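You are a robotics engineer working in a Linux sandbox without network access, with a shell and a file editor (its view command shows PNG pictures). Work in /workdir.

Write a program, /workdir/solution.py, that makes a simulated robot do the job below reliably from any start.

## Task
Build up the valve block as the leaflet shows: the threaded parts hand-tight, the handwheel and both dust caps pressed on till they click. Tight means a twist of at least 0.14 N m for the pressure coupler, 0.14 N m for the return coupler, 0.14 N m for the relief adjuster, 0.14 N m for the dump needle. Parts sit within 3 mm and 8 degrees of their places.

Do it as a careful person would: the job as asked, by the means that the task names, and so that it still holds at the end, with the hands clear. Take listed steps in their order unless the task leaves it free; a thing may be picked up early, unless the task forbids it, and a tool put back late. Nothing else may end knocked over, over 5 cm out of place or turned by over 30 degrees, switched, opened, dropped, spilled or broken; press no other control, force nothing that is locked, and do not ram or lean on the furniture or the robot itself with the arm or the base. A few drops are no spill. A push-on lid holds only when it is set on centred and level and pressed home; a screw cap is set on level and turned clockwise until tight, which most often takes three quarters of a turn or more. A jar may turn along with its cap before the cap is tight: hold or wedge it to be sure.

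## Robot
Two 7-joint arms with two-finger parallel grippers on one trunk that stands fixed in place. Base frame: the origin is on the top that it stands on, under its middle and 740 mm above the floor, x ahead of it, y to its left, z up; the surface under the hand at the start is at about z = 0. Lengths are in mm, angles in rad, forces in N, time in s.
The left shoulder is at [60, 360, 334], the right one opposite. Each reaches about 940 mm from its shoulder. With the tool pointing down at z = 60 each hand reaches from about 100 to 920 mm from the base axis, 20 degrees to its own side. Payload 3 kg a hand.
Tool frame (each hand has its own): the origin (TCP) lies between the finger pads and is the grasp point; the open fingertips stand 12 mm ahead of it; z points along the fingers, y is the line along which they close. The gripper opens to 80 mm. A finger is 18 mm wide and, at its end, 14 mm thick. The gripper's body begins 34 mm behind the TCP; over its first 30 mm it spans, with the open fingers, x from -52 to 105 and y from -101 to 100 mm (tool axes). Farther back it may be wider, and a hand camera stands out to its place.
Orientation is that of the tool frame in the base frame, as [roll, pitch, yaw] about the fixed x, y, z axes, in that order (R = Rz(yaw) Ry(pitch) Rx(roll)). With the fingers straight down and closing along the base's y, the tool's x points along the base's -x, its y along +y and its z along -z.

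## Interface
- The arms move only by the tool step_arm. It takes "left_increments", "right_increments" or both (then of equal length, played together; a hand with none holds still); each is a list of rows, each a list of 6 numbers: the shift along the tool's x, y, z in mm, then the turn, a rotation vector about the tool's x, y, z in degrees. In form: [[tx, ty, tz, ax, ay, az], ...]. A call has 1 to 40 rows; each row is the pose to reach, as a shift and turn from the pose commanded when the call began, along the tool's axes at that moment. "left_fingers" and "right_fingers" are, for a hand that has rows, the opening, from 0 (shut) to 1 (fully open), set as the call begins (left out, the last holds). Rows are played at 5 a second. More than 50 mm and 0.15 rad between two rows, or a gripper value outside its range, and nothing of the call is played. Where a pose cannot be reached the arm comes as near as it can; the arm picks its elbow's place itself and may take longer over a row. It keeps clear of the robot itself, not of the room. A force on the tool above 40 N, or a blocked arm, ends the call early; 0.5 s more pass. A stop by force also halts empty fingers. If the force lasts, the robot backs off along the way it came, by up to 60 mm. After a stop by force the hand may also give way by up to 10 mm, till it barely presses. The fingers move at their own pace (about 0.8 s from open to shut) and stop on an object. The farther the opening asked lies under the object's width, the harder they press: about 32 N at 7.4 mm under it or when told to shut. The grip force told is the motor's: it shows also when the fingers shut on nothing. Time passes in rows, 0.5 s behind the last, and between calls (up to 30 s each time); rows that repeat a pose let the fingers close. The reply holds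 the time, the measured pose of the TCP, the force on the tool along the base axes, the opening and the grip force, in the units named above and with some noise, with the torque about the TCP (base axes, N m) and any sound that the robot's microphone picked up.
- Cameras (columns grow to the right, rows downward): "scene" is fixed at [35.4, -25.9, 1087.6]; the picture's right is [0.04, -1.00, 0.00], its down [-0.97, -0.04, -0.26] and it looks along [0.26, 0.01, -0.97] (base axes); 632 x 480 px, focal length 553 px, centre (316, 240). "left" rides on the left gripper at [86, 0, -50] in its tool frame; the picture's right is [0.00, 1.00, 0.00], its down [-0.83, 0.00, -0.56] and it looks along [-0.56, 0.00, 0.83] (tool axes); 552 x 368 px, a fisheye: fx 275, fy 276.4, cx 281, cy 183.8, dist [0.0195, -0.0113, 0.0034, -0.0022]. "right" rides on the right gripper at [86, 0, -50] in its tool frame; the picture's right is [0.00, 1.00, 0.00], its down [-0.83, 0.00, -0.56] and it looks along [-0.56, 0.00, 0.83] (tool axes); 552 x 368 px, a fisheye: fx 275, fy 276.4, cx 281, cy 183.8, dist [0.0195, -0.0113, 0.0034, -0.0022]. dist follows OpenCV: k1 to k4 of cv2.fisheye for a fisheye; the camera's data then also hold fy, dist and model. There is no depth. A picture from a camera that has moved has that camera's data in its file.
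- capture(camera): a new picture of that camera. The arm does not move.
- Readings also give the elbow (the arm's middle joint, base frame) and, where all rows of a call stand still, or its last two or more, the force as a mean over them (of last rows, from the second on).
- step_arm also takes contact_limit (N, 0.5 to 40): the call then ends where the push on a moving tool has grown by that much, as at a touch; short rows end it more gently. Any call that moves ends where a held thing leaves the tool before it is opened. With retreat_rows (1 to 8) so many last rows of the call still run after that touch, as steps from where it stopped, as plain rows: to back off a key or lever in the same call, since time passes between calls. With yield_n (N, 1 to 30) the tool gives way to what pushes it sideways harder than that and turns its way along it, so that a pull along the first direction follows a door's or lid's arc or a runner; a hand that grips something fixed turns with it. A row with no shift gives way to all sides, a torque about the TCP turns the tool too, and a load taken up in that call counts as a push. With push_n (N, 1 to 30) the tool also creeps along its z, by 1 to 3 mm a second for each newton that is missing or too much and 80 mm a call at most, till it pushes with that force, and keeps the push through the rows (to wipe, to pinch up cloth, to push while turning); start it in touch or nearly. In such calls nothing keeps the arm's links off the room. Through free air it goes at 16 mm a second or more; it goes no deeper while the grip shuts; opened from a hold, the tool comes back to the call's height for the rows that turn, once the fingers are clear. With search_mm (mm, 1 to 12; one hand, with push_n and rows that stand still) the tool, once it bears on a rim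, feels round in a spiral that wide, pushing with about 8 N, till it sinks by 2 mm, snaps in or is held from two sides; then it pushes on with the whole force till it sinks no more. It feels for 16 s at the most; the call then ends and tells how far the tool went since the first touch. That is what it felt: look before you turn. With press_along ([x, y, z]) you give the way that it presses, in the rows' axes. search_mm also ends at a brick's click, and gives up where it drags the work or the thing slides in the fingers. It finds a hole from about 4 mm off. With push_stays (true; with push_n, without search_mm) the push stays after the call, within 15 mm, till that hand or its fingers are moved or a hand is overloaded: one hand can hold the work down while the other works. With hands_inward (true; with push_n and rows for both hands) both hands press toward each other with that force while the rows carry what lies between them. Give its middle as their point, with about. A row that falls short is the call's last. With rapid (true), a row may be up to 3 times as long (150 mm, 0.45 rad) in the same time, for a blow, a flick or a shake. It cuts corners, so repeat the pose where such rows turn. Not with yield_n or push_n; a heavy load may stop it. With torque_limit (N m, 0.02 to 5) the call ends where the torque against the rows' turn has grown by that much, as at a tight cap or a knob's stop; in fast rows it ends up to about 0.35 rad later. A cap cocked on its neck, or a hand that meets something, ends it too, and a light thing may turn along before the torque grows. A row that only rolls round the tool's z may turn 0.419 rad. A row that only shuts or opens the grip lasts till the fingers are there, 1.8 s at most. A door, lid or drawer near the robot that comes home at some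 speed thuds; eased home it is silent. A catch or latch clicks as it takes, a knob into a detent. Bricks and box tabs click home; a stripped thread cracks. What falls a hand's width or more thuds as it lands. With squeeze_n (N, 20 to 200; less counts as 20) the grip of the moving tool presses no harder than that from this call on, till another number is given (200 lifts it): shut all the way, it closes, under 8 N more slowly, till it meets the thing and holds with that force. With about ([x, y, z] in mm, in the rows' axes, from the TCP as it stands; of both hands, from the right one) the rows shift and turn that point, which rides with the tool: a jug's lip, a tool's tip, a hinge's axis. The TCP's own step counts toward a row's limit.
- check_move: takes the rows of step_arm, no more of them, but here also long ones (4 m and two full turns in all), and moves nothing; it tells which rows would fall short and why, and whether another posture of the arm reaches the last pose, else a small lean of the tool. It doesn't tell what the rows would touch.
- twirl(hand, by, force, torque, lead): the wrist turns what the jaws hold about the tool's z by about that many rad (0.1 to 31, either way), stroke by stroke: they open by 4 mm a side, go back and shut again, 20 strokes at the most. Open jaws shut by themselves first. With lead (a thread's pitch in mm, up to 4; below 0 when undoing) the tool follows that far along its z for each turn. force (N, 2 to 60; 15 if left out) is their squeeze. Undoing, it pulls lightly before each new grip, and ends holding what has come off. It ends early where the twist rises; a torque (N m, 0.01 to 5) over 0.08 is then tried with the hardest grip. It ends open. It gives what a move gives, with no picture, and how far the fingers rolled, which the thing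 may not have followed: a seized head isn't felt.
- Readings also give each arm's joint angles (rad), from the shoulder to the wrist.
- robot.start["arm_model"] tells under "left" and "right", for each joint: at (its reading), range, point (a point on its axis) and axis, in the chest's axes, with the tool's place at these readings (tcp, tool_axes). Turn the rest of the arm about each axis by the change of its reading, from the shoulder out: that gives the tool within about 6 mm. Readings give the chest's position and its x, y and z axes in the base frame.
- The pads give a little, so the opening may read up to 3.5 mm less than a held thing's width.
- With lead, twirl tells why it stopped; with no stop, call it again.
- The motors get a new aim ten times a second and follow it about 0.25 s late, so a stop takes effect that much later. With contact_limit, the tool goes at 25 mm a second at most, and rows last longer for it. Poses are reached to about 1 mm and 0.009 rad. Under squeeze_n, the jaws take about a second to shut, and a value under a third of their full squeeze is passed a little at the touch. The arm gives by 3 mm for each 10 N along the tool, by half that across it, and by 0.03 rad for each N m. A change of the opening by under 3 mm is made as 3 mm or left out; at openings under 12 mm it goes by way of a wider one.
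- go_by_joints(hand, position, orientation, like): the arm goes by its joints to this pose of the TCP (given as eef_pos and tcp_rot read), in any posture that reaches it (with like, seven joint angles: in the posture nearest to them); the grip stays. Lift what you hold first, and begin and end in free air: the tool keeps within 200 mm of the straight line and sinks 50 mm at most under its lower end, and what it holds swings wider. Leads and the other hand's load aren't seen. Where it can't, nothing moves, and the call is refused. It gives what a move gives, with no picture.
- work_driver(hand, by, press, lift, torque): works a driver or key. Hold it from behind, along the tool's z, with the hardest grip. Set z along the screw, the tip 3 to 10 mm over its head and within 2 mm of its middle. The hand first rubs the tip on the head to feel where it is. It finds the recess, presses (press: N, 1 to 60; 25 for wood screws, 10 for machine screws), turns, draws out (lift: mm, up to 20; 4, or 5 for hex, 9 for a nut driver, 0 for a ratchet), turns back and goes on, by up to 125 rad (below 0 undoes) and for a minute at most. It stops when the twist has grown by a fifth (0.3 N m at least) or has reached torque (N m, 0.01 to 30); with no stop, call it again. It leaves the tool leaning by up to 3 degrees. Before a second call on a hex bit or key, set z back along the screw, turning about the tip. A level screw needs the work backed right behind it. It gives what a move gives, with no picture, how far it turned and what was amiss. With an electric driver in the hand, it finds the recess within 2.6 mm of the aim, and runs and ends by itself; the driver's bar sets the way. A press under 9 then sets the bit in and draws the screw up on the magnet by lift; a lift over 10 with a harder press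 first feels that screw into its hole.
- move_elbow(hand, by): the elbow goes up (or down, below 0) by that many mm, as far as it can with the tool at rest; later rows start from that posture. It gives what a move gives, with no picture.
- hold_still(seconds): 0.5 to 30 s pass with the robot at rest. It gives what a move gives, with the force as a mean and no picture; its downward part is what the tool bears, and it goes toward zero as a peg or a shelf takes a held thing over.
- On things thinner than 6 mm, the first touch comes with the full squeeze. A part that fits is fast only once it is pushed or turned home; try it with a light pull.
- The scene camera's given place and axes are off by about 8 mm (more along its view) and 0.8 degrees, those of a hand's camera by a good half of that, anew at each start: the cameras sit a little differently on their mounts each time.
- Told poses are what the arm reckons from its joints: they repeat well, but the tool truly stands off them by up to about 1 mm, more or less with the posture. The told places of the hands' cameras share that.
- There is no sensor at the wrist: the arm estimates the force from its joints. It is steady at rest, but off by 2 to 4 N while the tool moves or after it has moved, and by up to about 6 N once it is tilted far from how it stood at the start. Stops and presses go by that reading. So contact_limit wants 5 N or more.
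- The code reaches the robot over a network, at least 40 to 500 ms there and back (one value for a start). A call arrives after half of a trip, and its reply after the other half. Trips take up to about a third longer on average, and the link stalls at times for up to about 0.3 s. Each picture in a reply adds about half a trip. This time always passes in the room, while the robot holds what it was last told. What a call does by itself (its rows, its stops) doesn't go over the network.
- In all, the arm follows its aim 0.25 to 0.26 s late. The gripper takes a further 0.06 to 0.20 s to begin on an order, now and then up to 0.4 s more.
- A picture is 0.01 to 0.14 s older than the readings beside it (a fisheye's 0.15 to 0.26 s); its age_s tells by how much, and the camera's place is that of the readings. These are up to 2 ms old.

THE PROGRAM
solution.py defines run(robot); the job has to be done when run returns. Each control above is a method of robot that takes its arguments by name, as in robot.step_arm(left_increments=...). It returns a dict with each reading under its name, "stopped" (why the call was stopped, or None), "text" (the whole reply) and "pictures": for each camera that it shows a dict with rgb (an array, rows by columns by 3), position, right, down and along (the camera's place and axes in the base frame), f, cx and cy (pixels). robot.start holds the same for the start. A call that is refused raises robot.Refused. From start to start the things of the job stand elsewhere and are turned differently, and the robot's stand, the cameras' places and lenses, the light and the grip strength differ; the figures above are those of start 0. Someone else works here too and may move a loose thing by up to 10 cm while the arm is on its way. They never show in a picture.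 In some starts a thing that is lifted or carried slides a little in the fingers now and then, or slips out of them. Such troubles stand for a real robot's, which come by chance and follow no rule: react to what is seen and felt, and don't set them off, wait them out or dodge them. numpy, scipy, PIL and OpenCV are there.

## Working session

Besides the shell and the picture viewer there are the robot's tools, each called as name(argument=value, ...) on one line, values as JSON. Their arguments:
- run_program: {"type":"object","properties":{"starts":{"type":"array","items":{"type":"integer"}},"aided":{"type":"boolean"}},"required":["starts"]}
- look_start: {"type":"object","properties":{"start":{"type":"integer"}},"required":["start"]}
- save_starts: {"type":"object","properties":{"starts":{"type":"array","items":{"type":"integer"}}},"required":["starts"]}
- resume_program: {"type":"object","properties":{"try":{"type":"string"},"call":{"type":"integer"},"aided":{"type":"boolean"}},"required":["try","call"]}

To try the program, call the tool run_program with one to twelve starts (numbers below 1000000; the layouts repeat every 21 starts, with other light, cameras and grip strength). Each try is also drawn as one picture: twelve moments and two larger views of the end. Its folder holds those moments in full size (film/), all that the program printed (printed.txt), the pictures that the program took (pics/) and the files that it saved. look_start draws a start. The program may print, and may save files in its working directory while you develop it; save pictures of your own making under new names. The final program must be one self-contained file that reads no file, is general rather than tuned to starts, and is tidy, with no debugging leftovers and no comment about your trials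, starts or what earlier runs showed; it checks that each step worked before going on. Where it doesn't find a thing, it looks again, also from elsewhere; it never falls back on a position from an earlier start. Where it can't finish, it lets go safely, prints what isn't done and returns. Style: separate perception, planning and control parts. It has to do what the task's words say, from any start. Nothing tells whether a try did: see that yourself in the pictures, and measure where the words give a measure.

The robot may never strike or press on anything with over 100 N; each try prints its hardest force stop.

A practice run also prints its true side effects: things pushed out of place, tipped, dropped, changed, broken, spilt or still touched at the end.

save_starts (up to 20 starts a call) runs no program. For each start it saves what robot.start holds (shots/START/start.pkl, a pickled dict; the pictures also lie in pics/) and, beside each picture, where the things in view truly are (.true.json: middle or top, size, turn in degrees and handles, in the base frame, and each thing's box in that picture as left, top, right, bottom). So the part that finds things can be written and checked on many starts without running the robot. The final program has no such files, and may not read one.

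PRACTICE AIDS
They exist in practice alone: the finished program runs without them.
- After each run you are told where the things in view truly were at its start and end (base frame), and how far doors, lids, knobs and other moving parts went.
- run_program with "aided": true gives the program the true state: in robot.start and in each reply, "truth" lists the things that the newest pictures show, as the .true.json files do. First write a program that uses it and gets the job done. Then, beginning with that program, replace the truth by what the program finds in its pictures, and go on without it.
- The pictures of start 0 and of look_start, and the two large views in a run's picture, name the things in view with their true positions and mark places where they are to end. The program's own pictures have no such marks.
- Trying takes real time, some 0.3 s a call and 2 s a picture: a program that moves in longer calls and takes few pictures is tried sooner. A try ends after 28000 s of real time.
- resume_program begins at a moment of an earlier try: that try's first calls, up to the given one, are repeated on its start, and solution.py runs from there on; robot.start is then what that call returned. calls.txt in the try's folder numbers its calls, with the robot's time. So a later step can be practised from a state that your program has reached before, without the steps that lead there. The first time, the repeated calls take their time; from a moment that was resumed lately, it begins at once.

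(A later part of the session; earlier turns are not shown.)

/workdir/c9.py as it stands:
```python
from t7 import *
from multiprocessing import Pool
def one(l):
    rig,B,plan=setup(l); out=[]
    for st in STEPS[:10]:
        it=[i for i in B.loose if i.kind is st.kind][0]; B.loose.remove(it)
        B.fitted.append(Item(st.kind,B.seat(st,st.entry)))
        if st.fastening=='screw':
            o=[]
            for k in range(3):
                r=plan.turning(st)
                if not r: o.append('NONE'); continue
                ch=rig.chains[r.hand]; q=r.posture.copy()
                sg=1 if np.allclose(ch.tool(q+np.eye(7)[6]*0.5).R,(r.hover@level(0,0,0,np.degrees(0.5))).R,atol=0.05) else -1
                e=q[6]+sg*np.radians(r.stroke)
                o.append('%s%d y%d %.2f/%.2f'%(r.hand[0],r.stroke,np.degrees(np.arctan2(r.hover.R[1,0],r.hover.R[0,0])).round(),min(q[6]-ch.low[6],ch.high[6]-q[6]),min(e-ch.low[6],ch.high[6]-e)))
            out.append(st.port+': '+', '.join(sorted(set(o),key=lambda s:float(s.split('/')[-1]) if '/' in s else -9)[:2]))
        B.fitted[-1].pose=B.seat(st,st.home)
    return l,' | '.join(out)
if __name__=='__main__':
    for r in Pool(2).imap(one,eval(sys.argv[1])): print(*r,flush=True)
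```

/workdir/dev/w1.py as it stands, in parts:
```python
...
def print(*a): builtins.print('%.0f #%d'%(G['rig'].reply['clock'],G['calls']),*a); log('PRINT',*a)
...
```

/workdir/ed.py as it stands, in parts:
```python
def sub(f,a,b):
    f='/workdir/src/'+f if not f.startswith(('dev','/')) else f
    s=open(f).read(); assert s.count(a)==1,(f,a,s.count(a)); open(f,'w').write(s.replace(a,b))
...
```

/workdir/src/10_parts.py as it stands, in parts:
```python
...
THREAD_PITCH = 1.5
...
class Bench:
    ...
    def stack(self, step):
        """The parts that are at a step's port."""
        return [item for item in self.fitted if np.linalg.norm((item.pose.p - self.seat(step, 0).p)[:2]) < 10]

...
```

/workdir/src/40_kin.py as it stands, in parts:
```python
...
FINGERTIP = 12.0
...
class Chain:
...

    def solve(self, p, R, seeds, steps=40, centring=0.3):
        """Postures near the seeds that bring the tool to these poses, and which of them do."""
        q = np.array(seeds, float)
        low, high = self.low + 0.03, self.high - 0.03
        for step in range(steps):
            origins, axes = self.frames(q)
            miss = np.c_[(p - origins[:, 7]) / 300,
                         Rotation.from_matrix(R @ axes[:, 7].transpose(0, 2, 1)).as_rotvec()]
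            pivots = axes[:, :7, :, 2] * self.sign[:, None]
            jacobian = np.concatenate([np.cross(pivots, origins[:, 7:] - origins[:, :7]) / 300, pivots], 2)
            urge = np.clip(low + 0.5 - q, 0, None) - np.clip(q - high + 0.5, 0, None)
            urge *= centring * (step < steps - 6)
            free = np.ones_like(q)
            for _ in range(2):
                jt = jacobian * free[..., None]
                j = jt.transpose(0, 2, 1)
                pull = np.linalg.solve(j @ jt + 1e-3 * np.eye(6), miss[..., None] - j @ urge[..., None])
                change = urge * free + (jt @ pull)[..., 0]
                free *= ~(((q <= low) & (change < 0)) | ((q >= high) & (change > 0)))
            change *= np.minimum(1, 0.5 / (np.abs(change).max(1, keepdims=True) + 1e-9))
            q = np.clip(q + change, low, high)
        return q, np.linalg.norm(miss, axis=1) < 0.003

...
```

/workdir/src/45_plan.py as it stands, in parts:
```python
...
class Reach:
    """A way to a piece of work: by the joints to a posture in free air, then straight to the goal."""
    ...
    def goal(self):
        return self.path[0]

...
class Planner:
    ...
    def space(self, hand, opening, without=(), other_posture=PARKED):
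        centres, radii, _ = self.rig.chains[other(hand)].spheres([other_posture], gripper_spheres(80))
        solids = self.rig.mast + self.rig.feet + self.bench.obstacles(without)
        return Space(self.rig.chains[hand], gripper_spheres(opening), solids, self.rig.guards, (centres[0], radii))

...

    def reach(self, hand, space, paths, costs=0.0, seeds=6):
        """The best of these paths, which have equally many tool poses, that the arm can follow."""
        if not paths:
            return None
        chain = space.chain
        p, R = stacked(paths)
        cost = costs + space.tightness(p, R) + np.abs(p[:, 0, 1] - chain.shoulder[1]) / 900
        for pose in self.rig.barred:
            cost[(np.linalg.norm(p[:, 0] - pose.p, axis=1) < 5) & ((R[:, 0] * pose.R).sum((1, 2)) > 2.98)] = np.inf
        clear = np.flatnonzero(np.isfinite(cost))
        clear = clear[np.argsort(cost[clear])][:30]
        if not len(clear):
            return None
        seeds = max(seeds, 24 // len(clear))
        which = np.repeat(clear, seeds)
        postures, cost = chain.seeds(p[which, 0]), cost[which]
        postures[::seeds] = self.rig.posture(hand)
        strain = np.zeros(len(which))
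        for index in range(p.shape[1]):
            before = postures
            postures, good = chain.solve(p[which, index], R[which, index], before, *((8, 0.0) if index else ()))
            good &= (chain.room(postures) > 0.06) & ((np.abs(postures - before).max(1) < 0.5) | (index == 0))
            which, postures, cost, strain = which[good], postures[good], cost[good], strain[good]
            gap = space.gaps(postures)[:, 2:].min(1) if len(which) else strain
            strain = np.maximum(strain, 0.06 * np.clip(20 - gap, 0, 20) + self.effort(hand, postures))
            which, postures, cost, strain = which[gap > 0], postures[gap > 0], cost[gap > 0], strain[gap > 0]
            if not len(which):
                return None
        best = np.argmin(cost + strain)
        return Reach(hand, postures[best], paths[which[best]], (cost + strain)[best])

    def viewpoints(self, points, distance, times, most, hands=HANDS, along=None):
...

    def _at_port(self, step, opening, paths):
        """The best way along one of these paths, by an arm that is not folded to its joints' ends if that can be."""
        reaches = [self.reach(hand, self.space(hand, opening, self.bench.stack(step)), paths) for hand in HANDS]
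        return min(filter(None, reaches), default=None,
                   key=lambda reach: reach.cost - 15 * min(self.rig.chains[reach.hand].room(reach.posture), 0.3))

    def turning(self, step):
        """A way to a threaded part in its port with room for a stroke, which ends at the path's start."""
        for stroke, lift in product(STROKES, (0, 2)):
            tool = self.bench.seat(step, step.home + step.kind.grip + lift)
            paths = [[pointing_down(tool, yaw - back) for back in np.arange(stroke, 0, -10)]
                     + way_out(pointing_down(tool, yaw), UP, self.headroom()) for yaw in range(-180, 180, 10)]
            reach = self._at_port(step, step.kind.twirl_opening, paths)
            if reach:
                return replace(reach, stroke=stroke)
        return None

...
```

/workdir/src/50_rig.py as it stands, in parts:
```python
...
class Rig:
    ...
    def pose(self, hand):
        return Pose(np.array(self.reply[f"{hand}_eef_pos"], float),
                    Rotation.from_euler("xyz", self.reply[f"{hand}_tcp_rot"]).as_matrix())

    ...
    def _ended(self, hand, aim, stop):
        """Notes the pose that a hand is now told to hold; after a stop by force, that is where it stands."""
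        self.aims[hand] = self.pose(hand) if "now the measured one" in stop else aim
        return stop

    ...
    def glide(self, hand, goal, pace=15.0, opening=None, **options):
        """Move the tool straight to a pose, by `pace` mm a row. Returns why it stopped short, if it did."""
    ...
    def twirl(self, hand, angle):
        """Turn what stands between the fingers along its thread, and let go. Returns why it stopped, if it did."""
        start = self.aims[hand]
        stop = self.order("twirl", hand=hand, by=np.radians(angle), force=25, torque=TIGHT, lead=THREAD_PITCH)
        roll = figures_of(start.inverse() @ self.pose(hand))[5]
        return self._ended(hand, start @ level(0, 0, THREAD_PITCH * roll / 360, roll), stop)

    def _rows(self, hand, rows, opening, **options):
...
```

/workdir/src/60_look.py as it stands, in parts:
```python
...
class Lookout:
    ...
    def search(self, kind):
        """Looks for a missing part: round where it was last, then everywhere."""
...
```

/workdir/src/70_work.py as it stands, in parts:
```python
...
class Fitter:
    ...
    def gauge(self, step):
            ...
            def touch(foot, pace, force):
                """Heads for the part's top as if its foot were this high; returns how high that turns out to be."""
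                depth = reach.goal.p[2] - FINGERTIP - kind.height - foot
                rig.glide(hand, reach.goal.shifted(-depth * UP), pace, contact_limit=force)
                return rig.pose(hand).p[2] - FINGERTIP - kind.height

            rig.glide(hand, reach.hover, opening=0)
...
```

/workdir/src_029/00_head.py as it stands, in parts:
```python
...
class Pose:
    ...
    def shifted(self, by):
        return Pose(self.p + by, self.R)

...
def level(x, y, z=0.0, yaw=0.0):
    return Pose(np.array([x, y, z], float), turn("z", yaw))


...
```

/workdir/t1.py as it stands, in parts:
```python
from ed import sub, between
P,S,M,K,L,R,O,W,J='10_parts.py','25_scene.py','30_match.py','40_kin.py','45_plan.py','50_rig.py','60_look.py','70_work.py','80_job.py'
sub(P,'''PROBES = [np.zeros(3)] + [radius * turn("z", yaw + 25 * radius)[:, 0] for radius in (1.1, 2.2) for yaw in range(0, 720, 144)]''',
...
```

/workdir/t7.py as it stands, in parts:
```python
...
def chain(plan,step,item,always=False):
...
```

```bash
cd /workdir && grep -n "self.reach(\|seeds=" src/*.py && cat > t2.py <<'EOF'
from ed import sub, between
P,S,M,K,L,R,O,W,J='10_parts.py','25_scene.py','30_match.py','40_kin.py','45_plan.py','50_rig.py','60_look.py','70_work.py','80_job.py'
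sub(L,'''    def reach(self, hand, space, paths, costs=0.0, seeds=6):
        """The best of these paths, which have equally many tool poses, that the arm can follow."""''','''    def reach(self, hand, space, paths, costs=0.0, stroke=0):
        """The best of these paths, which have equally many tool poses, that the arm can follow.

        A stroke of the hand about its axis should be made by the last joint alone, and well short of that joint's end.
        """''')
sub(L,'''        seeds = max(seeds, 24 // len(clear))''','''        seeds = max(6, 24 // len(clear))''')
sub(L,'''        best = np.argmin(cost + strain)
        return Reach(hand, postures[best], paths[which[best]], (cost + strain)[best])
''','''        cost = cost + strain
        if stroke:
            cost += 10 * np.clip(np.radians(stroke) + 0.5 - chain.roll_room(postures), 0, None)
        best = np.argmin(cost)
        return Reach(hand, postures[best], paths[which[best]], cost[best], stroke)
''')
sub(K,'''    def solve(self''','''    def roll_room(self, postures):
        """How far the last joint can still turn the tool clockwise."""
        return np.abs((self.high if self.sign[6] > 0 else self.low)[6] - postures[:, 6])

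    def solve(self''')
sub(L,'''    def _at_port(self, step, opening, paths):''','''    def _at_port(self, step, opening, paths, stroke=0):''')
sub(L,'''        reaches = [self.reach(hand, self.space(hand, opening, self.bench.stack(step)), paths) for hand in HANDS]
''','''        stack = self.bench.stack(step)
        reaches = [self.reach(hand, self.space(hand, opening, stack), paths, stroke=stroke) for hand in HANDS]
''')
sub(L,'''            reach = self._at_port(step, step.kind.twirl_opening, paths)
            if reach:
                return replace(reach, stroke=stroke)
''','''            reach = self._at_port(step, step.kind.twirl_opening, paths, stroke)
            if reach:
                return reach
''')
sub(R,'''        return self._ended(hand, start @ level(0, 0, THREAD_PITCH * roll / 360, roll), stop)
''','''        aim = start @ level(0, 0, THREAD_PITCH * roll / 360, roll)
        if np.linalg.norm(self.pose(hand).p - aim.p) > 4:
            return self._ended(hand, self.pose(hand), stop or "the hand has left its place")
        return self._ended(hand, aim, stop)
''')
sub(W,'''                rig.glide(hand, reach.goal.shifted(-depth * UP), pace, contact_limit=force)
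                return rig.pose(hand).p[2] - FINGERTIP - kind.height
''','''                touched = rig.glide(hand, reach.goal.shifted(-depth * UP), pace, contact_limit=force)
                return rig.pose(hand).p[2] - FINGERTIP - kind.height if touched else foot
''')
EOF
python t2.py && OMP_NUM_THREADS=1 timeout 550 python c9.py "[0,1,2,3,6,9,12]"; python - <<'EOF'
import glob,re
import numpy as np
# distance of the tool from the port after each twirl, and z change per call
D=[]
for f in sorted(glob.glob('/workdir/runs/0[23]*/log.txt')):
    prev=None
    for l in open(f):
        m=re.search(r'(twirl|step_arm) \w+ \[([^\]]+)\]',l)
        if not m: continue
        p=np.array(m[2].split(),float)
        if m[1]=='twirl' and prev is not None: D.append((np.linalg.norm(p-prev),f,l[:150]))
        prev=p
D.sort(reverse=True)
for d in D[:10]: print('%.1f'%d[0],d[1][-22:],d[2].strip())
EOF
```

```text
src/45_plan.py:202:    def reach(self, hand, space, paths, costs=0.0, seeds=6):
src/45_plan.py:309:        return self.reach(hand, space, paths, np.array(costs))
src/45_plan.py:323:        return self.reach(hand, self.space(hand, width + RELEASE_GAP), paths, np.array(costs))
src/45_plan.py:410:        reaches = [self.reach(hand, self.space(hand, 80, [item]), paths, costs) for hand in HANDS]
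src/45_plan.py:415:        reaches = [self.reach(hand, self.space(hand, opening, self.bench.stack(step)), paths) for hand in HANDS]
0 P: r120 y-90 2.64/0.55, r120 y-70 2.69/0.60 | T: l120 y140 1.71/1.92, l120 y140 1.70/1.93 | RELIEF: l120 y60 2.65/0.55, l120 y60 2.67/0.57 | DUMP: l60 y-130 0.29/1.34, l60 y-130 0.45/1.50
1 P: l120 y80 2.82/0.73, l120 y110 2.37/1.27 | T: l120 y140 1.75/1.88, l120 y140 1.74/1.89 | RELIEF: r120 y60 0.70/2.80, r120 y60 0.71/2.80 | DUMP: r60 y-120 2.43/1.38, l60 y-130 0.40/1.45
2 P: r120 y10 1.80/1.83, r120 y20 1.55/2.08 | T: r120 y-40 2.56/1.07, r120 y-30 2.21/1.42 | RELIEF: r120 y60 1.03/2.60, r120 y60 1.01/2.62 | DUMP: r60 y-130 1.72/0.67, r60 y-120 1.93/0.88
3 P: l120 y100 2.31/1.32, l120 y100 2.27/1.36 | T: l120 y140 1.60/2.03, l120 y140 1.54/2.09 | RELIEF: l120 y60 2.81/0.72, l120 y60 2.81/0.82 | DUMP: l60 y-130 0.23/1.28, l60 y-130 0.31/1.35
6 P: r120 y20 1.52/2.11, r120 y20 1.37/2.26 | T: r120 y-30 2.26/1.37, r120 y-30 1.92/1.71 | RELIEF: r120 y60 1.00/2.63, r120 y60 0.67/2.77 | DUMP: r60 y-120 2.16/1.12, r60 y-120 2.22/1.17
9 P: l120 y100 2.26/1.37, l120 y100 2.24/1.39 | T: l120 y90 2.32/1.31, l120 y90 2.29/1.34 | RELIEF: l120 y60 2.79/0.69, l120 y60 2.82/0.81 | DUMP: l60 y60 2.75/1.93, l60 y60 2.74/1.94
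12 P: l120 y110 2.08/1.55, l120 y120 1.98/1.65 | T: l120 y140 1.49/2.14, l120 y150 1.47/2.16 | RELIEF: l120 y60 2.68/0.58, l120 y60 2.68/0.59 | DUMP: l60 y-120 0.09/1.14, l60 y-130 0.25/1.30
40.0 uns/029_start1/log.txt 3187.2 #1413     twirl right [262.7   6.1 128.7] yaw-99 w 79.4 F [-2.4, 0.6, 1.1] M [-0.13, -0.46, -0.01] {'fingers rolled': 1.745, 'strokes': 2} the
7.7 s/030_start106/log.txt 1203.0 #574     twirl right [262.4   5.8  75.5] yaw-154 w 79.7 F [0.2, -1.5, 1.2] M [0.02, -0.09, 0.16] {'fingers rolled': 2.094, 'strokes': 3}
6.8 s/030_start106/log.txt 1156.3 #572     twirl right [262.2   5.7  82.3] yaw-154 w 79.9 F [0.0, -2.0, 0.5] M [0.0, -0.14, -0.04] {'fingers rolled': 2.094, 'strokes': 3}
3.8 uns/022_start7/log.txt 1183.0 #627     twirl right [259.   56.2  85.6] yaw-67 w 47.5 F [-11.2, -1.1, 0.9] M [0.41, -0.7, -0.07] {'fingers rolled': 1.449, 'strokes': 3} the
3.3 ns/025_start46/log.txt 1256.9 #688     twirl right [ 264.  -113.9   79.6] yaw-130 w 23.8 F [-2.1, -1.7, 0.9] M [0.15, 0.25, -0.08] {'fingers rolled': 0.0, 'strokes': 0} the
3.0 ns/020_start19/log.txt 1197.5 #593     twirl left [ 261.2 -142.5   89.2] yaw-60 w 48.3 F [-0.8, -0.5, -0.2] M [-0.07, -0.04, -0.04] {'fingers rolled': 2.094, 'strokes': 2}
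2.7 ns/025_start43/log.txt 1002.7 #596     twirl right [319.  -67.3  92.3] yaw-70 w 37.4 F [2.6, -0.1, -0.6] M [-0.09, 0.23, 0.15] {'fingers rolled': 2.094, 'strokes': 2}
2.6 ns/025_start43/log.txt 993.1 #594     twirl right [318.3 -65.2  92.5] yaw-70 w 37.8 F [3.4, 0.1, -1.0] M [0.06, 0.28, 0.03] {'fingers rolled': 2.094, 'strokes': 2}
2.6 ns/025_start46/log.txt 1271.1 #696     twirl right [ 264.9 -113.    79. ] yaw-131 w 23.8 F [1.4, 5.4, -1.6] M [-0.02, -0.05, 0.01] {'fingers rolled': 0.0, 'strokes': 0} the
2.5 s/030_start112/log.txt 1056.5 #585     twirl right [261.1  56.4  89.4] yaw-60 w 48.6 F [1.0, -1.5, 0.9] M [0.21, 0.16, -0.08] {'fingers rolled': 2.094, 'strokes': 2}
```

```bash
cd /workdir && sed -i 's/- aim.p) > 4:/- aim.p) > 4.5:/' src/50_rig.py && cat src/*.py dev/w1.py > solution.py
```

```text
(no output)
```

run_program(starts=[113,114,115,116,117,118,119])

```text
start 113: the program ran to its end; ended at 1648 s after 822 calls; force stops 0; side effects: none; picture: runs/033_start113/film.png
truly, at the start (base frame, mm): check poppet middle [363.0, 98.0, 31.0], turned 1.0 degrees; check spring middle [194.0, 298.0, 16.0], turned -58.0 degrees; check poppet middle [395.0, 62.0, 21.0], turned -27.0 degrees; check spring middle [135.0, 31.0, 16.0], turned 180.0 degrees; relief poppet middle [115.0, 219.0, 21.0], turned 169.0 degrees; relief spring middle [471.0, 361.0, 16.0], turned 95.0 degrees; pressure coupler middle [417.0, -46.0, 33.0], turned -174.0 degrees; return coupler middle [423.0, -101.0, 13.0], turned 57.0 degrees; relief adjuster middle [144.0, -120.0, 19.0], turned 32.0 degrees; dump needle middle [180.0, 32.0, 28.0], turned -95.0 degrees; pressure dust cap middle [400.0, -473.0, 9.0], turned -75.0 degrees; return dust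 cap middle [383.0, -141.0, 12.0], turned 83.0 degrees; dump handwheel middle [293.0, 431.0, 9.0], turned 172.0 degrees; leaflet middle [552.0, 37.0, 133.0], turned -91.0 degrees; poppet board middle [290.0, 255.0, 10.0], turned -90.0 degrees
truly, at the end (base frame, mm): pressure coupler middle [318.0, 56.0, 83.0], turned -157.0 degrees; return coupler middle [318.0, -16.0, 78.0], turned -120.0 degrees; relief adjuster middle [262.0, 56.0, 69.0], turned 94.0 degrees; dump needle middle [262.0, -16.0, 70.0], turned -141.0 degrees; pressure dust cap middle [318.0, 56.0, 119.0], turned -29.0 degrees; return dust cap middle [318.0, -16.0, 101.0], turned 84.0 degrees; dump handwheel middle [262.0, -16.0, 95.0], turned 113.0 degrees
1648 #822 The valve block is built up.
1648 #822 cpu 81 mem 295

start 114: the program ran to its end; ended at 2611 s after 1040 calls; force stops 0; side effects: none; picture: runs/033_start114/film.png
truly, at the start (base frame, mm): check poppet middle [60.0, -81.0, 21.0], turned -11.0 degrees; check spring middle [336.0, -88.0, 16.0], turned 21.0 degrees; check poppet middle [54.0, -148.0, 21.0], turned -23.0 degrees; check spring middle [376.0, -271.0, 16.0], turned -179.0 degrees; relief poppet middle [340.0, -353.0, 21.0], turned 3.0 degrees; relief spring middle [407.0, -181.0, 16.0], turned 1.0 degrees; pressure coupler middle [126.0, -234.0, 33.0], turned -75.0 degrees; return coupler middle [105.0, -606.0, 28.0], turned 27.0 degrees; relief adjuster middle [274.0, -669.0, 19.0], turned -153.0 degrees; dump needle middle [50.0, -580.0, 28.0], turned 26.0 degrees; pressure dust cap middle [206.0, -618.0, 9.0], turned -39.0 degrees; return dust cap middle [413.0, -535.0, 12.0], turned -26.0 degrees; dump handwheel middle [133.0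, -168.0, 9.0], turned 43.0 degrees; leaflet middle [553.0, -255.0, 133.0], turned -97.0 degrees; poppet board middle [240.0, 5.0, 10.0], turned -90.0 degrees
truly, at the end (base frame, mm): pressure coupler middle [268.0, -194.0, 83.0], turned -59.0 degrees; return coupler middle [268.0, -266.0, 78.0], turned 164.0 degrees; relief adjuster middle [212.0, -194.0, 69.0], turned -17.0 degrees; dump needle middle [212.0, -266.0, 70.0], turned 16.0 degrees; pressure dust cap middle [268.0, -194.0, 117.0], turned 53.0 degrees; return dust cap middle [268.0, -266.0, 100.0], turned 46.0 degrees; dump handwheel middle [212.0, -266.0, 95.0], turned -91.0 degrees
1074 #507 return coupler at T: the part slipped out of the fingers
1643 #694 dump needle at DUMP: the fingers did not close on the dump needle as they should
1700 #724 dump needle at DUMP: the part slipped out of the fingers
1773 #760 dump needle at DUMP: the part slipped out of the fingers
2158 #854 dump needle at DUMP: the turning was stopped: the hand has left its place
2611 #1023 The valve block is built up.
2611 #1023 cpu 262 mem 576

start 115: the program ran to its end; ended at 2146 s after 1000 calls; force stops 0; side effects: none; picture: runs/033_start115/film.png
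truly, at the start (base frame, mm): check poppet middle [360.0, 190.0, 21.0], turned 130.0 degrees; check spring middle [419.0, 36.0, 16.0], turned 107.0 degrees; check poppet middle [77.0, 35.0, 21.0], turned -42.0 degrees; check spring middle [381.0, 1.0, 16.0], turned 106.0 degrees; relief poppet middle [459.0, -130.0, 7.0], turned 127.0 degrees; relief spring middle [359.0, -229.0, 26.0], turned 125.0 degrees; pressure coupler middle [357.0, -95.0, 43.0], turned 11.0 degrees; return coupler middle [419.0, -186.0, 13.0], turned 96.0 degrees; relief adjuster middle [258.0, -596.0, 19.0], turned -20.0 degrees; dump needle middle [116.0, -118.0, 28.0], turned -62.0 degrees; pressure dust cap middle [166.0, -529.0, 9.0], turned -48.0 degrees; return dust cap middle [424.0, -337.0, 12.0], turned -55.0 degrees; dump handwheel middle [212.0, 236.0, 9.0], turned 57.0 degrees; leaflet middle [576.0, -75.0, 133.0], turned -86.0 degrees; coupler board middle [290.0, -415.0, 12.0], turned -90.0 degrees; poppet board middle [290.0, 55.0, 10.0], turned -90.0 degrees
truly, at the end (base frame, mm): pressure coupler middle [318.0, -144.0, 83.0], turned 13.0 degrees; return coupler middle [318.0, -216.0, 78.0], turned 0.0 degrees; relief adjuster middle [262.0, -144.0, 69.0], turned 59.0 degrees; pressure dust cap middle [318.0, -144.0, 119.0], turned 29.0 degrees; return dust cap middle [318.0, -216.0, 100.0], turned -54.0 degrees; dump handwheel middle [262.0, -216.0, 95.0], turned 91.0 degrees
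967 #513 return coupler at T: the part slipped out of the fingers
1089 #601 return coupler at T: the return coupler at T does not go in
2146 #999 The valve block is built up.
2146 #999 cpu 164 mem 595

start 116: the program ran to its end; ended at 1867 s after 927 calls; force stops 0; side effects: none; picture: runs/033_start116/film.png
truly, at the start (base frame, mm): check poppet middle [247.0, 387.0, 21.0], turned 168.0 degrees; check spring middle [264.0, 126.0, 26.0], turned 0.0 degrees; check poppet middle [355.0, 67.0, 31.0], turned -93.0 degrees; check spring middle [185.0, 198.0, 16.0], turned -150.0 degrees; relief poppet middle [66.0, 115.0, 21.0], turned 14.0 degrees; relief spring middle [176.0, 242.0, 16.0], turned 133.0 degrees; pressure coupler middle [193.0, -80.0, 33.0], turned -134.0 degrees; return coupler middle [400.0, 50.0, 28.0], turned -10.0 degrees; relief adjuster middle [179.0, 33.0, 19.0], turned 121.0 degrees; dump needle middle [243.0, -348.0, 28.0], turned -163.0 degrees; pressure dust cap middle [57.0, -85.0, 9.0], turned -168.0 degrees; return dust cap middle [376.0, -424.0, 12.0], turned 57.0 degrees; dump handwheel middle [393.0, 289.0, 9.0], turned -57.0 degrees; leaflet middle [565.0, 71.0, 133.0], turned -89.0 degrees; poppet board middle [290.0, 255.0, 10.0], turned -90.0 degrees
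truly, at the end (base frame, mm): pressure coupler middle [318.0, 56.0, 83.0], turned -103.0 degrees; return coupler middle [318.0, -16.0, 78.0], turned -25.0 degrees; relief adjuster middle [262.0, 56.0, 69.0], turned 137.0 degrees; dump needle middle [262.0, -16.0, 70.0], turned -90.0 degrees; pressure dust cap middle [318.0, 56.0, 119.0], turned -108.0 degrees; return dust cap middle [318.0, -16.0, 101.0], turned 69.0 degrees; dump handwheel middle [262.0, -16.0, 95.0], turned -102.0 degrees
1252 #631 dump needle at DUMP: the part slipped out of the fingers
1321 #667 dump needle at DUMP: the part slipped out of the fingers
1867 #908 The valve block is built up.
1867 #908 cpu 122 mem 562

start 117: the program ran to its end; ended at 1900 s after 914 calls; force stops 0; side effects: none; picture: runs/033_start117/film.png
truly, at the start (base frame, mm): check spring middle [379.0, 334.0, 16.0], turned -25.0 degrees; relief poppet middle [330.0, 247.0, 21.0], turned -116.0 degrees; pressure coupler middle [424.0, -208.0, 15.0], turned 96.0 degrees; return coupler middle [404.0, -337.0, 28.0], turned 107.0 degrees; relief adjuster middle [180.0, -165.0, 16.0], turned -93.0 degrees; dump needle middle [273.0, -495.0, 28.0], turned 32.0 degrees; pressure dust cap middle [175.0, -527.0, 9.0], turned 142.0 degrees; return dust cap middle [328.0, -570.0, 12.0], turned 43.0 degrees; dump handwheel middle [389.0, 23.0, 9.0], turned -160.0 degrees; leaflet middle [565.0, -79.0, 133.0], turned -93.0 degrees; poppet board middle [290.0, 105.0, 10.0], turned -90.0 degrees; coupler board middle [290.0, -365.0, 12.0], turned -90.0 degrees
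truly, at the end (base frame, mm): pressure coupler middle [318.0, -94.0, 83.0], turned -33.0 degrees; return coupler middle [318.0, -166.0, 78.0], turned 137.0 degrees; relief adjuster middle [262.0, -94.0, 69.0], turned -65.0 degrees; dump needle middle [262.0, -166.0, 70.0], turned 89.0 degrees; pressure dust cap middle [318.0, -94.0, 119.0], turned -142.0 degrees; return dust cap middle [318.0, -166.0, 101.0], turned 103.0 degrees; dump handwheel middle [262.0, -166.0, 95.0], turned 170.0 degrees
1117 #597 relief adjuster at RELIEF: found no way for the hand to its work
1900 #907 The valve block is built up.
1900 #907 cpu 124 mem 568

start 118: the program ran to its end; ended at 2083 s after 898 calls; force stops 0; side effects: none; picture: runs/033_start118/film.png
truly, at the start (base frame, mm): check poppet middle [384.0, -45.0, 21.0], turned 139.0 degrees; check spring middle [332.0, -122.0, 7.0], turned 91.0 degrees; check poppet middle [135.0, -211.0, 21.0], turned 28.0 degrees; check spring middle [337.0, -178.0, 16.0], turned -71.0 degrees; relief poppet middle [116.0, 156.0, 21.0], turned -6.0 degrees; relief spring middle [106.0, 36.0, 16.0], turned 143.0 degrees; pressure coupler middle [318.0, -567.0, 33.0], turned -92.0 degrees; return coupler middle [368.0, -352.0, 28.0], turned 62.0 degrees; relief adjuster middle [136.0, -646.0, 19.0], turned -107.0 degrees; dump needle middle [337.0, -676.0, 28.0], turned -166.0 degrees; pressure dust cap middle [16.0, -504.0, 9.0], turned 133.0 degrees; return dust cap middle [126.0, -464.0, 12.0], turned 166.0 degrees; dump handwheel middle [21.0, -98.0, 9.0], turned 71.0 degrees; leaflet middle [528.0, -151.0, 133.0], turned -91.0 degrees; coupler board middle [240.0, -465.0, 12.0], turned -90.0 degrees
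truly, at the end (base frame, mm): pressure coupler middle [268.0, -194.0, 83.0], turned -32.0 degrees; return coupler middle [268.0, -266.0, 78.0], turned 62.0 degrees; relief adjuster middle [212.0, -194.0, 69.0], turned -2.0 degrees; dump needle middle [212.0, -266.0, 70.0], turned -14.0 degrees; pressure dust cap middle [268.0, -194.0, 119.0], turned -78.0 degrees; dump handwheel middle [212.0, -266.0, 95.0], turned -124.0 degrees
2083 #887 The valve block is built up.
2083 #887 cpu 141 mem 581

start 119: the program ran to its end; ended at 1950 s after 915 calls; force stops 0; side effects: none; picture: runs/033_start119/film.png
truly, at the start (base frame, mm): check poppet middle [230.0, 282.0, 21.0], turned -28.0 degrees; check spring middle [328.0, 321.0, 16.0], turned -62.0 degrees; check poppet middle [429.0, 114.0, 21.0], turned 21.0 degrees; check spring middle [461.0, 202.0, 16.0], turned 111.0 degrees; relief poppet middle [177.0, -46.0, 7.0], turned -84.0 degrees; relief spring middle [138.0, -66.0, 16.0], turned -47.0 degrees; pressure coupler middle [258.0, -445.0, 33.0], turned 104.0 degrees; return coupler middle [168.0, -284.0, 28.0], turned 10.0 degrees; relief adjuster middle [222.0, -171.0, 29.0], turned -41.0 degrees; dump needle middle [326.0, -451.0, 28.0], turned -42.0 degrees; pressure dust cap middle [382.0, -458.0, 9.0], turned 82.0 degrees; return dust cap middle [134.0, -496.0, 12.0], turned 41.0 degrees; leaflet middle [578.0, -206.0, 133.0], turned -76.0 degrees; coupler board middle [290.0, -315.0, 12.0], turned -90.0 degrees
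truly, at the end (base frame, mm): pressure coupler middle [318.0, -44.0, 83.0], turned 164.0 degrees; return coupler middle [318.0, -116.0, 78.0], turned 28.0 degrees; relief adjuster middle [262.0, -44.0, 69.0], turned -10.0 degrees; dump needle middle [262.0, -116.0, 70.0], turned 64.0 degrees; pressure dust cap middle [318.0, -44.0, 119.0], turned 159.0 degrees; return dust cap middle [318.0, -116.0, 101.0], turned 149.0 degrees; dump handwheel middle [262.0, -116.0, 95.0], turned 46.0 degrees
1830 #848 return dust cap at T: the return dust cap is no longer where it was
1950 #911 The valve block is built up.
1950 #911 cpu 115 mem 578
```

View /workdir/runs/033_start118/film.png

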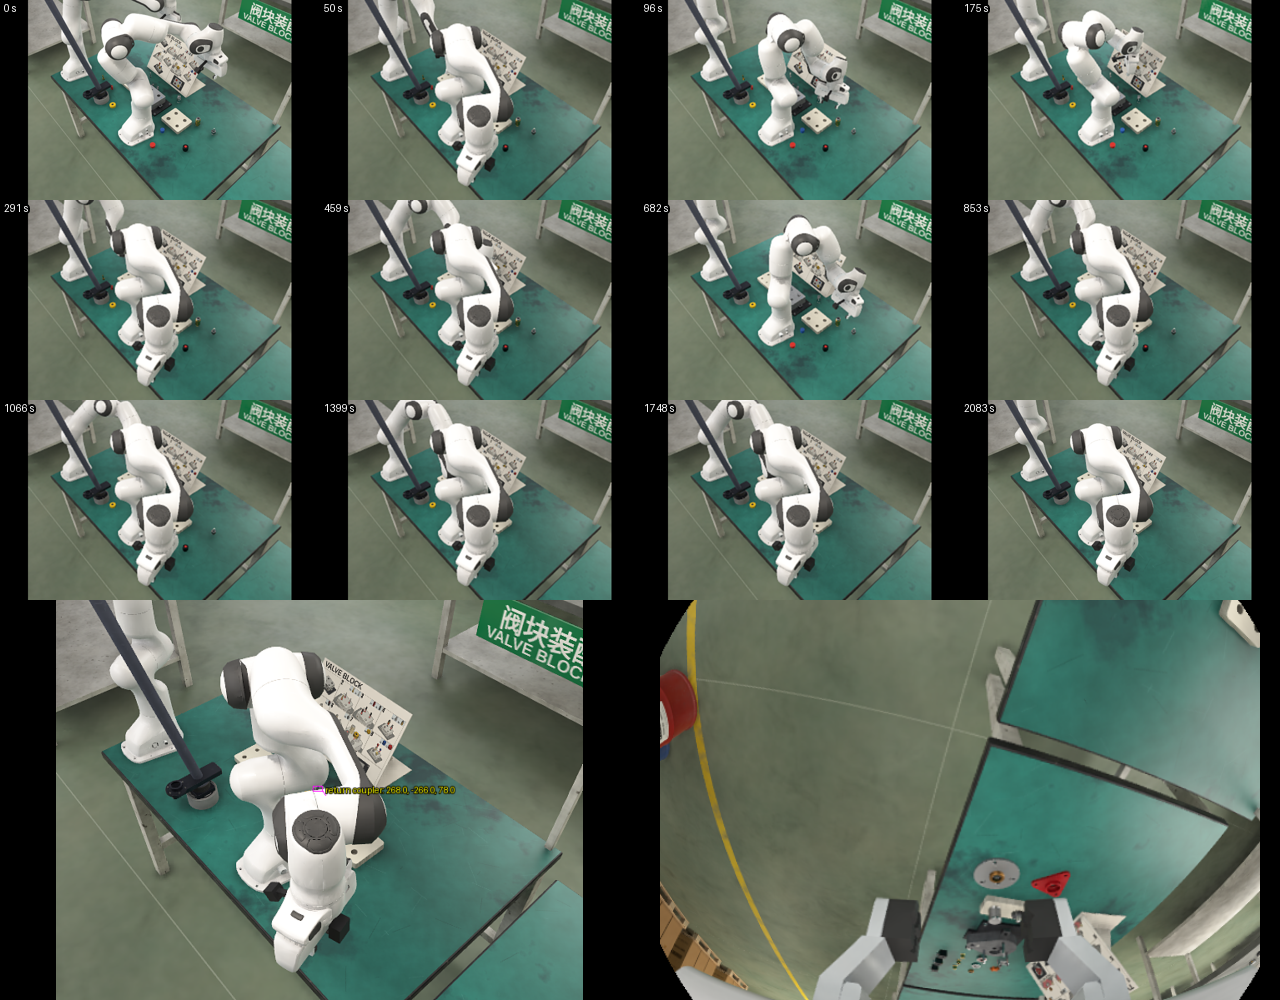

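```bash
cd /workdir && awk -v a=670 -v b=880 '{c=$2; sub("#","",c); if (c+0>=a && c+0<=b) print}' runs/033_start114/log.txt | grep -v "   step_arm" | cut -c1-230; echo; awk -v a=612 -v b=705 '{c=$2; sub("#","",c); if (c+0>=a && c+0<=b) print}' runs/033_start116/log.txt | grep -v "   step_arm" | cut -c1-230
```

```text
 1590.7 #681 inspect dump needle c[  50.5 -578.8   28. ] tilt0.0 m0.46 s1219
 1590.7 #681 plan ('right', 'pitch 39>39', 'w16.0 o34.4 cost 7.3 2.2 tot 10.9', 'to', [214.0, -265.0, 95.0]) cpu 182
 1631.9 #688 confirm dump needle c[  50.5 -578.8   28. ] tilt0.0 m0.49 s1735
 1637.4 #691 LOWERED short 0.3 miss [-0.2  0.2 -0.3]
 1643.0 #694 PRINT dump needle at DUMP: the fingers did not close on the dump needle as they should
 1658.2 #703 inspect None
 1673.7 #712 inspect dump needle c[  63.3 -618.4   12. ] tilt90.0 m0.46 s1526
 1673.7 #712 plan ('right', 'pitch 26>64', 'w10.0 o27.5 cost 2.2 1.6 tot 5.6', 'to', [215.0, -268.0, 106.0]) cpu 191
 1692.5 #719 confirm dump needle c[  63.6 -618.4   12. ] tilt90.0 m0.45 s2023
 1697.4 #722 LOWERED short -0.3 miss [-1.2  0.2  0.3]
 1700.5 #724   !! step_arm right the part slipped out of the fingers [  58.8 -668.4   57.4] [-2.4, 0.26, 0.75, 2.68, -0.25, 0.74, -2.9] 0
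 1700.5 #724 PRINT dump needle at DUMP: the part slipped out of the fingers
 1702.4 #725 ===== dump needle at DUMP
 1726.4 #741 searched dump needle ['dump needle c[  34.8 -637.2   12. ] tilt90.0 m0.43 s2120']
 1740.8 #749 inspect dump needle c[  35.2 -637.2   12. ] tilt90.0 m0.47 s1493
 1740.8 #749 plan ('right', 'pitch 48>42', 'w16.0 o34.4 cost 3.6 1.6 tot 6.6', 'to', [215.0, -265.0, 98.0]) cpu 206
 1763.2 #755 confirm dump needle c[  34.6 -638.1   12. ] tilt90.0 m0.47 s2276
 1768.5 #758 LOWERED short 0.9 miss [ 0.4  0.4 -0.9]
 1772.8 #760   !! step_arm right the part slipped out of the fingers [  61.8 -731.3   85.6] [-0.85, 0.52, -0.63, 2.23, 0.12, 1.31, -0.33] 0
 1772.8 #760 PRINT dump needle at DUMP: the part slipped out of the fingers
 1774.5 #761 ===== dump needle at DUMP
 1804.0 #779 searched dump needle ['dump needle c[  65.4 -746.5   12. ] tilt90.0 m0.47 s2287']
 1817.2 #787 inspect dump needle c[  66.2 -746.5   12. ] tilt90.0 m0.43 s1417
 1817.2 #787 plan ('right', 'pitch 42>48', 'w16.0 o34.4 cost 3.2 1.7 tot 6.6', 'to', [216.0, -265.0, 98.0]) cpu 222
 1839.5 #793 confirm dump needle c[  65.6 -746.5   12. ] tilt90.0 m0.46 s2242
 1844.4 #796 LOWERED short -0.6 miss [-0.7  0.3  0.2]
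 1848.7 #798 insert
 1858.5 #804 HELD right dump needle c[ 211.8 -266.2  106.1] tilt0.2 m0.00 s0 pitch 48 drift [-0.  -0.1  0. ] yaw 15
 1864.7 #807 LOWERED short 1.8 miss [-1.6  0.  -0.9]
 1868.9 #809 ===== dump needle at DUMP
 1868.9 #809 screw
 1904.4 #818     twirl left [ 211.8 -266.5   82.8] yaw50 w 40.7 F [0.0, 0.6, -0.3] M [0.01, 0.13, 0.13] {'fingers rolled': 1.047, 'strokes': 2}  
 1919.3 #820     twirl left [ 211.8 -266.4   82.3] yaw50 w 39.6 F [0.4, 0.1, -0.7] M [0.13, 0.0, 0.07] {'fingers rolled': 1.047, 'strokes': 2}  
 1933.8 #822     twirl left [ 211.7 -266.6   81.9] yaw50 w 37.7 F [0.2, -0.2, -1.0] M [0.26, 0.1, 0.21] {'fingers rolled': 1.047, 'strokes': 2}  
 1948.6 #824     twirl left [ 211.8 -266.4   81.4] yaw50 w 37.7 F [0.5, -0.1, -0.6] M [0.22, 0.26, 0.16] {'fingers rolled': 1.047, 'strokes': 2}  
 1963.4 #826     twirl left [ 212.3 -265.8   81.4] yaw50 w 37.5 F [0.4, 1.2, -0.3] M [0.02, 0.06, 0.17] {'fingers rolled': 1.047, 'strokes': 2}  
 1978.3 #828     twirl left [ 212.1 -265.8   81.1] yaw50 w 37.5 F [-0.8, 0.7, -0.7] M [0.13, -0.01, 0.11] {'fingers rolled': 1.047, 'strokes': 2}  
 1992.8 #830     twirl left [ 211.9 -265.9   80.6] yaw50 w 37.5 F [0.4, -0.2, -0.1] M [0.12, 0.09, 0.06] {'fingers rolled': 1.047, 'strokes': 2}  
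 2007.6 #832     twirl left [ 211.3 -266.6   80.2] yaw50 w 37.5 F [-0.3, 0.6, -0.2] M [0.1, 0.16, 0.16] {'fingers rolled': 1.047, 'strokes': 2}  
 2022.4 #834     twirl left [ 211.4 -266.5   80.1] yaw49 w 37.4 F [0.4, 0.3, -1.0] M [0.07, 0.15, 0.15] {'fingers rolled': 1.047, 'strokes': 2}  
 2037.0 #836     twirl left [ 211.4 -266.5   79.6] yaw50 w 37.5 F [-0.2, 0.7, -1.4] M [0.13, 0.08, 0.15] {'fingers rolled': 1.047, 'strokes': 2}  
 2051.2 #838     twirl left [ 211.3 -266.7   78.9] yaw50 w 37.4 F [-0.3, 0.0, -1.5] M [0.13, 0.18, 0.22] {'fingers rolled': 1.047, 'strokes': 2}  
 2066.0 #840     twirl left [ 211.7 -266.1   79.2] yaw50 w 37.7 F [-0.6, 0.9, -0.8] M [-0.06, 0.1, 0.19] {'fingers rolled': 1.047, 'strokes': 2}  
 2081.3 #842     twirl left [ 211.9 -265.9   78.9] yaw50 w 37.5 F [-0.3, 0.7, -0.4] M [0.03, 0.14, 0.13] {'fingers rolled': 1.047, 'strokes': 2}  
 2095.9 #844     twirl left [ 211.5 -266.5   78.9] yaw50 w 37.4 F [0.6, 0.9, -1.3] M [0.16, 0.28, 0.1] {'fingers rolled': 1.047, 'strokes': 2}  
 2110.7 #846     twirl left [ 211.7 -266.5   78.7] yaw50 w 37.2 F [0.1, 0.7, -1.2] M [0.02, 0.11, 0.11] {'fingers rolled': 1.047, 'strokes': 2}  
 2125.6 #848     twirl left [ 211.8 -266.5   78.8] yaw50 w 38.1 F [1.3, 0.6, -0.8] M [0.01, 0.2, 0.03] {'fingers rolled': 1.047, 'strokes': 2}  
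 2140.4 #850     twirl left [ 211.5 -266.8   78.3] yaw50 w 37.2 F [0.9, 0.8, -0.1] M [0.07, 0.2, 0.05] {'fingers rolled': 1.047, 'strokes': 2}  
 2154.9 #852     twirl left [ 212.1 -266.5   77.7] yaw50 w 37.4 F [-0.3, 0.4, -1.2] M [0.0, 0.12, 0.25] {'fingers rolled': 1.047, 'strokes': 2}  
 2158.4 #854 PRINT dump needle at DUMP: the turning was stopped: the hand has left its place
 2158.4 #854 ===== dump needle at DUMP
 2158.4 #854 screw
 2176.6 #858     twirl left [ 212.1 -266.    82. ] yaw50 w 37.7 F [-0.9, 0.0, -0.5] M [0.24, 0.1, 0.18] {'fingers rolled': 1.047, 'strokes': 2}  
 2191.4 #860     twirl left [ 211.6 -266.6   82.6] yaw50 w 39.8 F [1.1, 0.7, 0.1] M [0.05, 0.36, 0.15] {'fingers rolled': 1.047, 'strokes': 2}  
 2206.3 #862     twirl left [ 211.7 -266.3   81.9] yaw50 w 39.8 F [1.5, -0.4, -1.3] M [0.18, 0.22, 0.02] {'fingers rolled': 1.047, 'strokes': 2}  
 2221.1 #864     twirl left [ 212.1 -265.8   81.9] yaw50 w 39.8 F [-0.6, 0.3, -1.4] M [0.06, 0.06, 0.12] {'fingers rolled': 1.047, 'strokes': 2}  
 2235.9 #866     twirl left [ 211.6 -266.5   81.4] yaw50 w 37.8 F [0.9, -0.3, -0.3] M [0.12, 0.28, 0.14] {'fingers rolled': 1.047, 'strokes': 2}  
 2250.8 #868     twirl left [ 211.7 -266.4   80.6] yaw50 w 40.5 F [1.3, -0.2, -2.2] M [0.2, 0.09, 0.19] {'fingers rolled': 1.047, 'strokes': 2}  
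 2264.6 #870     twirl left [ 211.8 -266.3   80.2] yaw46 w 37.8 F [-0.1, 0.7, -0.7] M [0.17, 0.12, 0.06] {'fingers rolled': 0.035, 'strokes': 2} the twist at the wrist rose to the torque asked for 
 2268.1 #872 gauge
 2281.0 #878 GAUGE dump needle at DUMP 42.6 home 42 true None
 2281.0 #878 ===== dump handwheel at DUMP

 1217.7 #613   !! go_by_joints left the robot refused: it found no way there; nothing moved [ 277.8 -344.9  118.5] [1.29, 0.84, -0.1, 1.37, 0.42, 0.96, -1.03] [1.37, 0.92, -0.18, 1.28, 0.42, 1.01, -1.89]
 1217.7 #613   !! go_by_joints left the robot refused: it found no way there; nothing moved [ 277.8 -344.9  118.5] [1.29, 0.84, -0.1, 1.37, 0.42, 0.96, -1.03] [1.34, 0.87, -0.15, 1.32, 0.42, 1.01, -1.49]
 1224.2 #615   !! go_by_joints left the robot refused: it found no way there; nothing moved [ 274.5 -349.6  119.6] [1.21, 0.86, 0.03, 1.33, 0.26, 0.98, -1.42] [1.37, 0.92, -0.18, 1.28, 0.42, 1.01, -1.89]
 1231.6 #619 inspect dump needle c[ 242.5 -347.8   28. ] tilt0.0 m0.50 s1300
 1231.6 #619 plan ('left', 'pitch 16>16', 'w24.0 o43.6 cost 2.0 1.0 tot 4.6', 'to', [262.0, -16.0, 78.0]) cpu 70
 1231.6 #619   !! go_by_joints left the robot refused: it found no way there; nothing moved [ 272.7 -352.3   97.9] [1.12, 0.92, 0.17, 1.29, 0.09, 0.97, -1.74] [1.27, 0.93, -0.06, 1.21, 0.34, 1.13, -2.1]
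 1241.4 #625 confirm dump needle c[ 242.2 -347.8   28. ] tilt0.0 m0.48 s1917
 1246.0 #628 LOWERED short 0.1 miss [ 0.   0.4 -0.1]
 1250.1 #630 insert
 1252.1 #631   !! go_by_joints left the part slipped out of the fingers [ 277.5 -257.3  151.9] [1.0, 0.6, 0.21, 1.68, 0.17, 0.99, -2.13] [0.84, -0.01, 0.17, 2.52, 0.33, 0.81, -2.39]
 1252.1 #631 PRINT dump needle at DUMP: the part slipped out of the fingers
 1253.7 #632 ===== dump needle at DUMP
 1272.3 #648 searched dump needle ['dump needle c[ 373.9 -149.7   12. ] tilt90.0 m0.48 s1611']
 1285.2 #656 inspect dump needle c[ 373.9 -150.9   12. ] tilt90.0 m0.54 s1585
 1285.2 #656 plan None cpu 87
 1285.2 #656 plan ('left', 'pitch 19>19', 'w24.0 o43.6 cost 2.6 2.3 tot 7.0', 'to', [434.0, 420.0, 17.0]) cpu 94
 1313.7 #662 confirm dump needle c[ 373.9 -150.9   12. ] tilt90.0 m0.54 s2415
 1317.5 #665 LOWERED short 0.2 miss [ 0.4  0.4 -0.2]
 1321.3 #667   !! step_arm left the part slipped out of the fingers [ 403.8 -174.6   83.6] [1.02, 0.76, -0.06, 1.55, 0.15, 1.15, 0.22] 0
 1321.3 #667 PRINT dump needle at DUMP: the part slipped out of the fingers
 1322.9 #668 ===== dump needle at DUMP
 1358.0 #689 searched dump needle ['dump needle c[ 378.2 -205.    12. ] tilt90.0 m0.48 s2226']
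 1369.2 #696 inspect dump needle c[ 378.2 -204.6   12. ] tilt90.0 m0.49 s1459
 1369.2 #696 plan ('left', 'pitch 13>77', 'w24.0 o34.6 cost 3.0 2.0 tot 8.6', 'to', [262.0, -19.0, 74.0]) cpu 110
```

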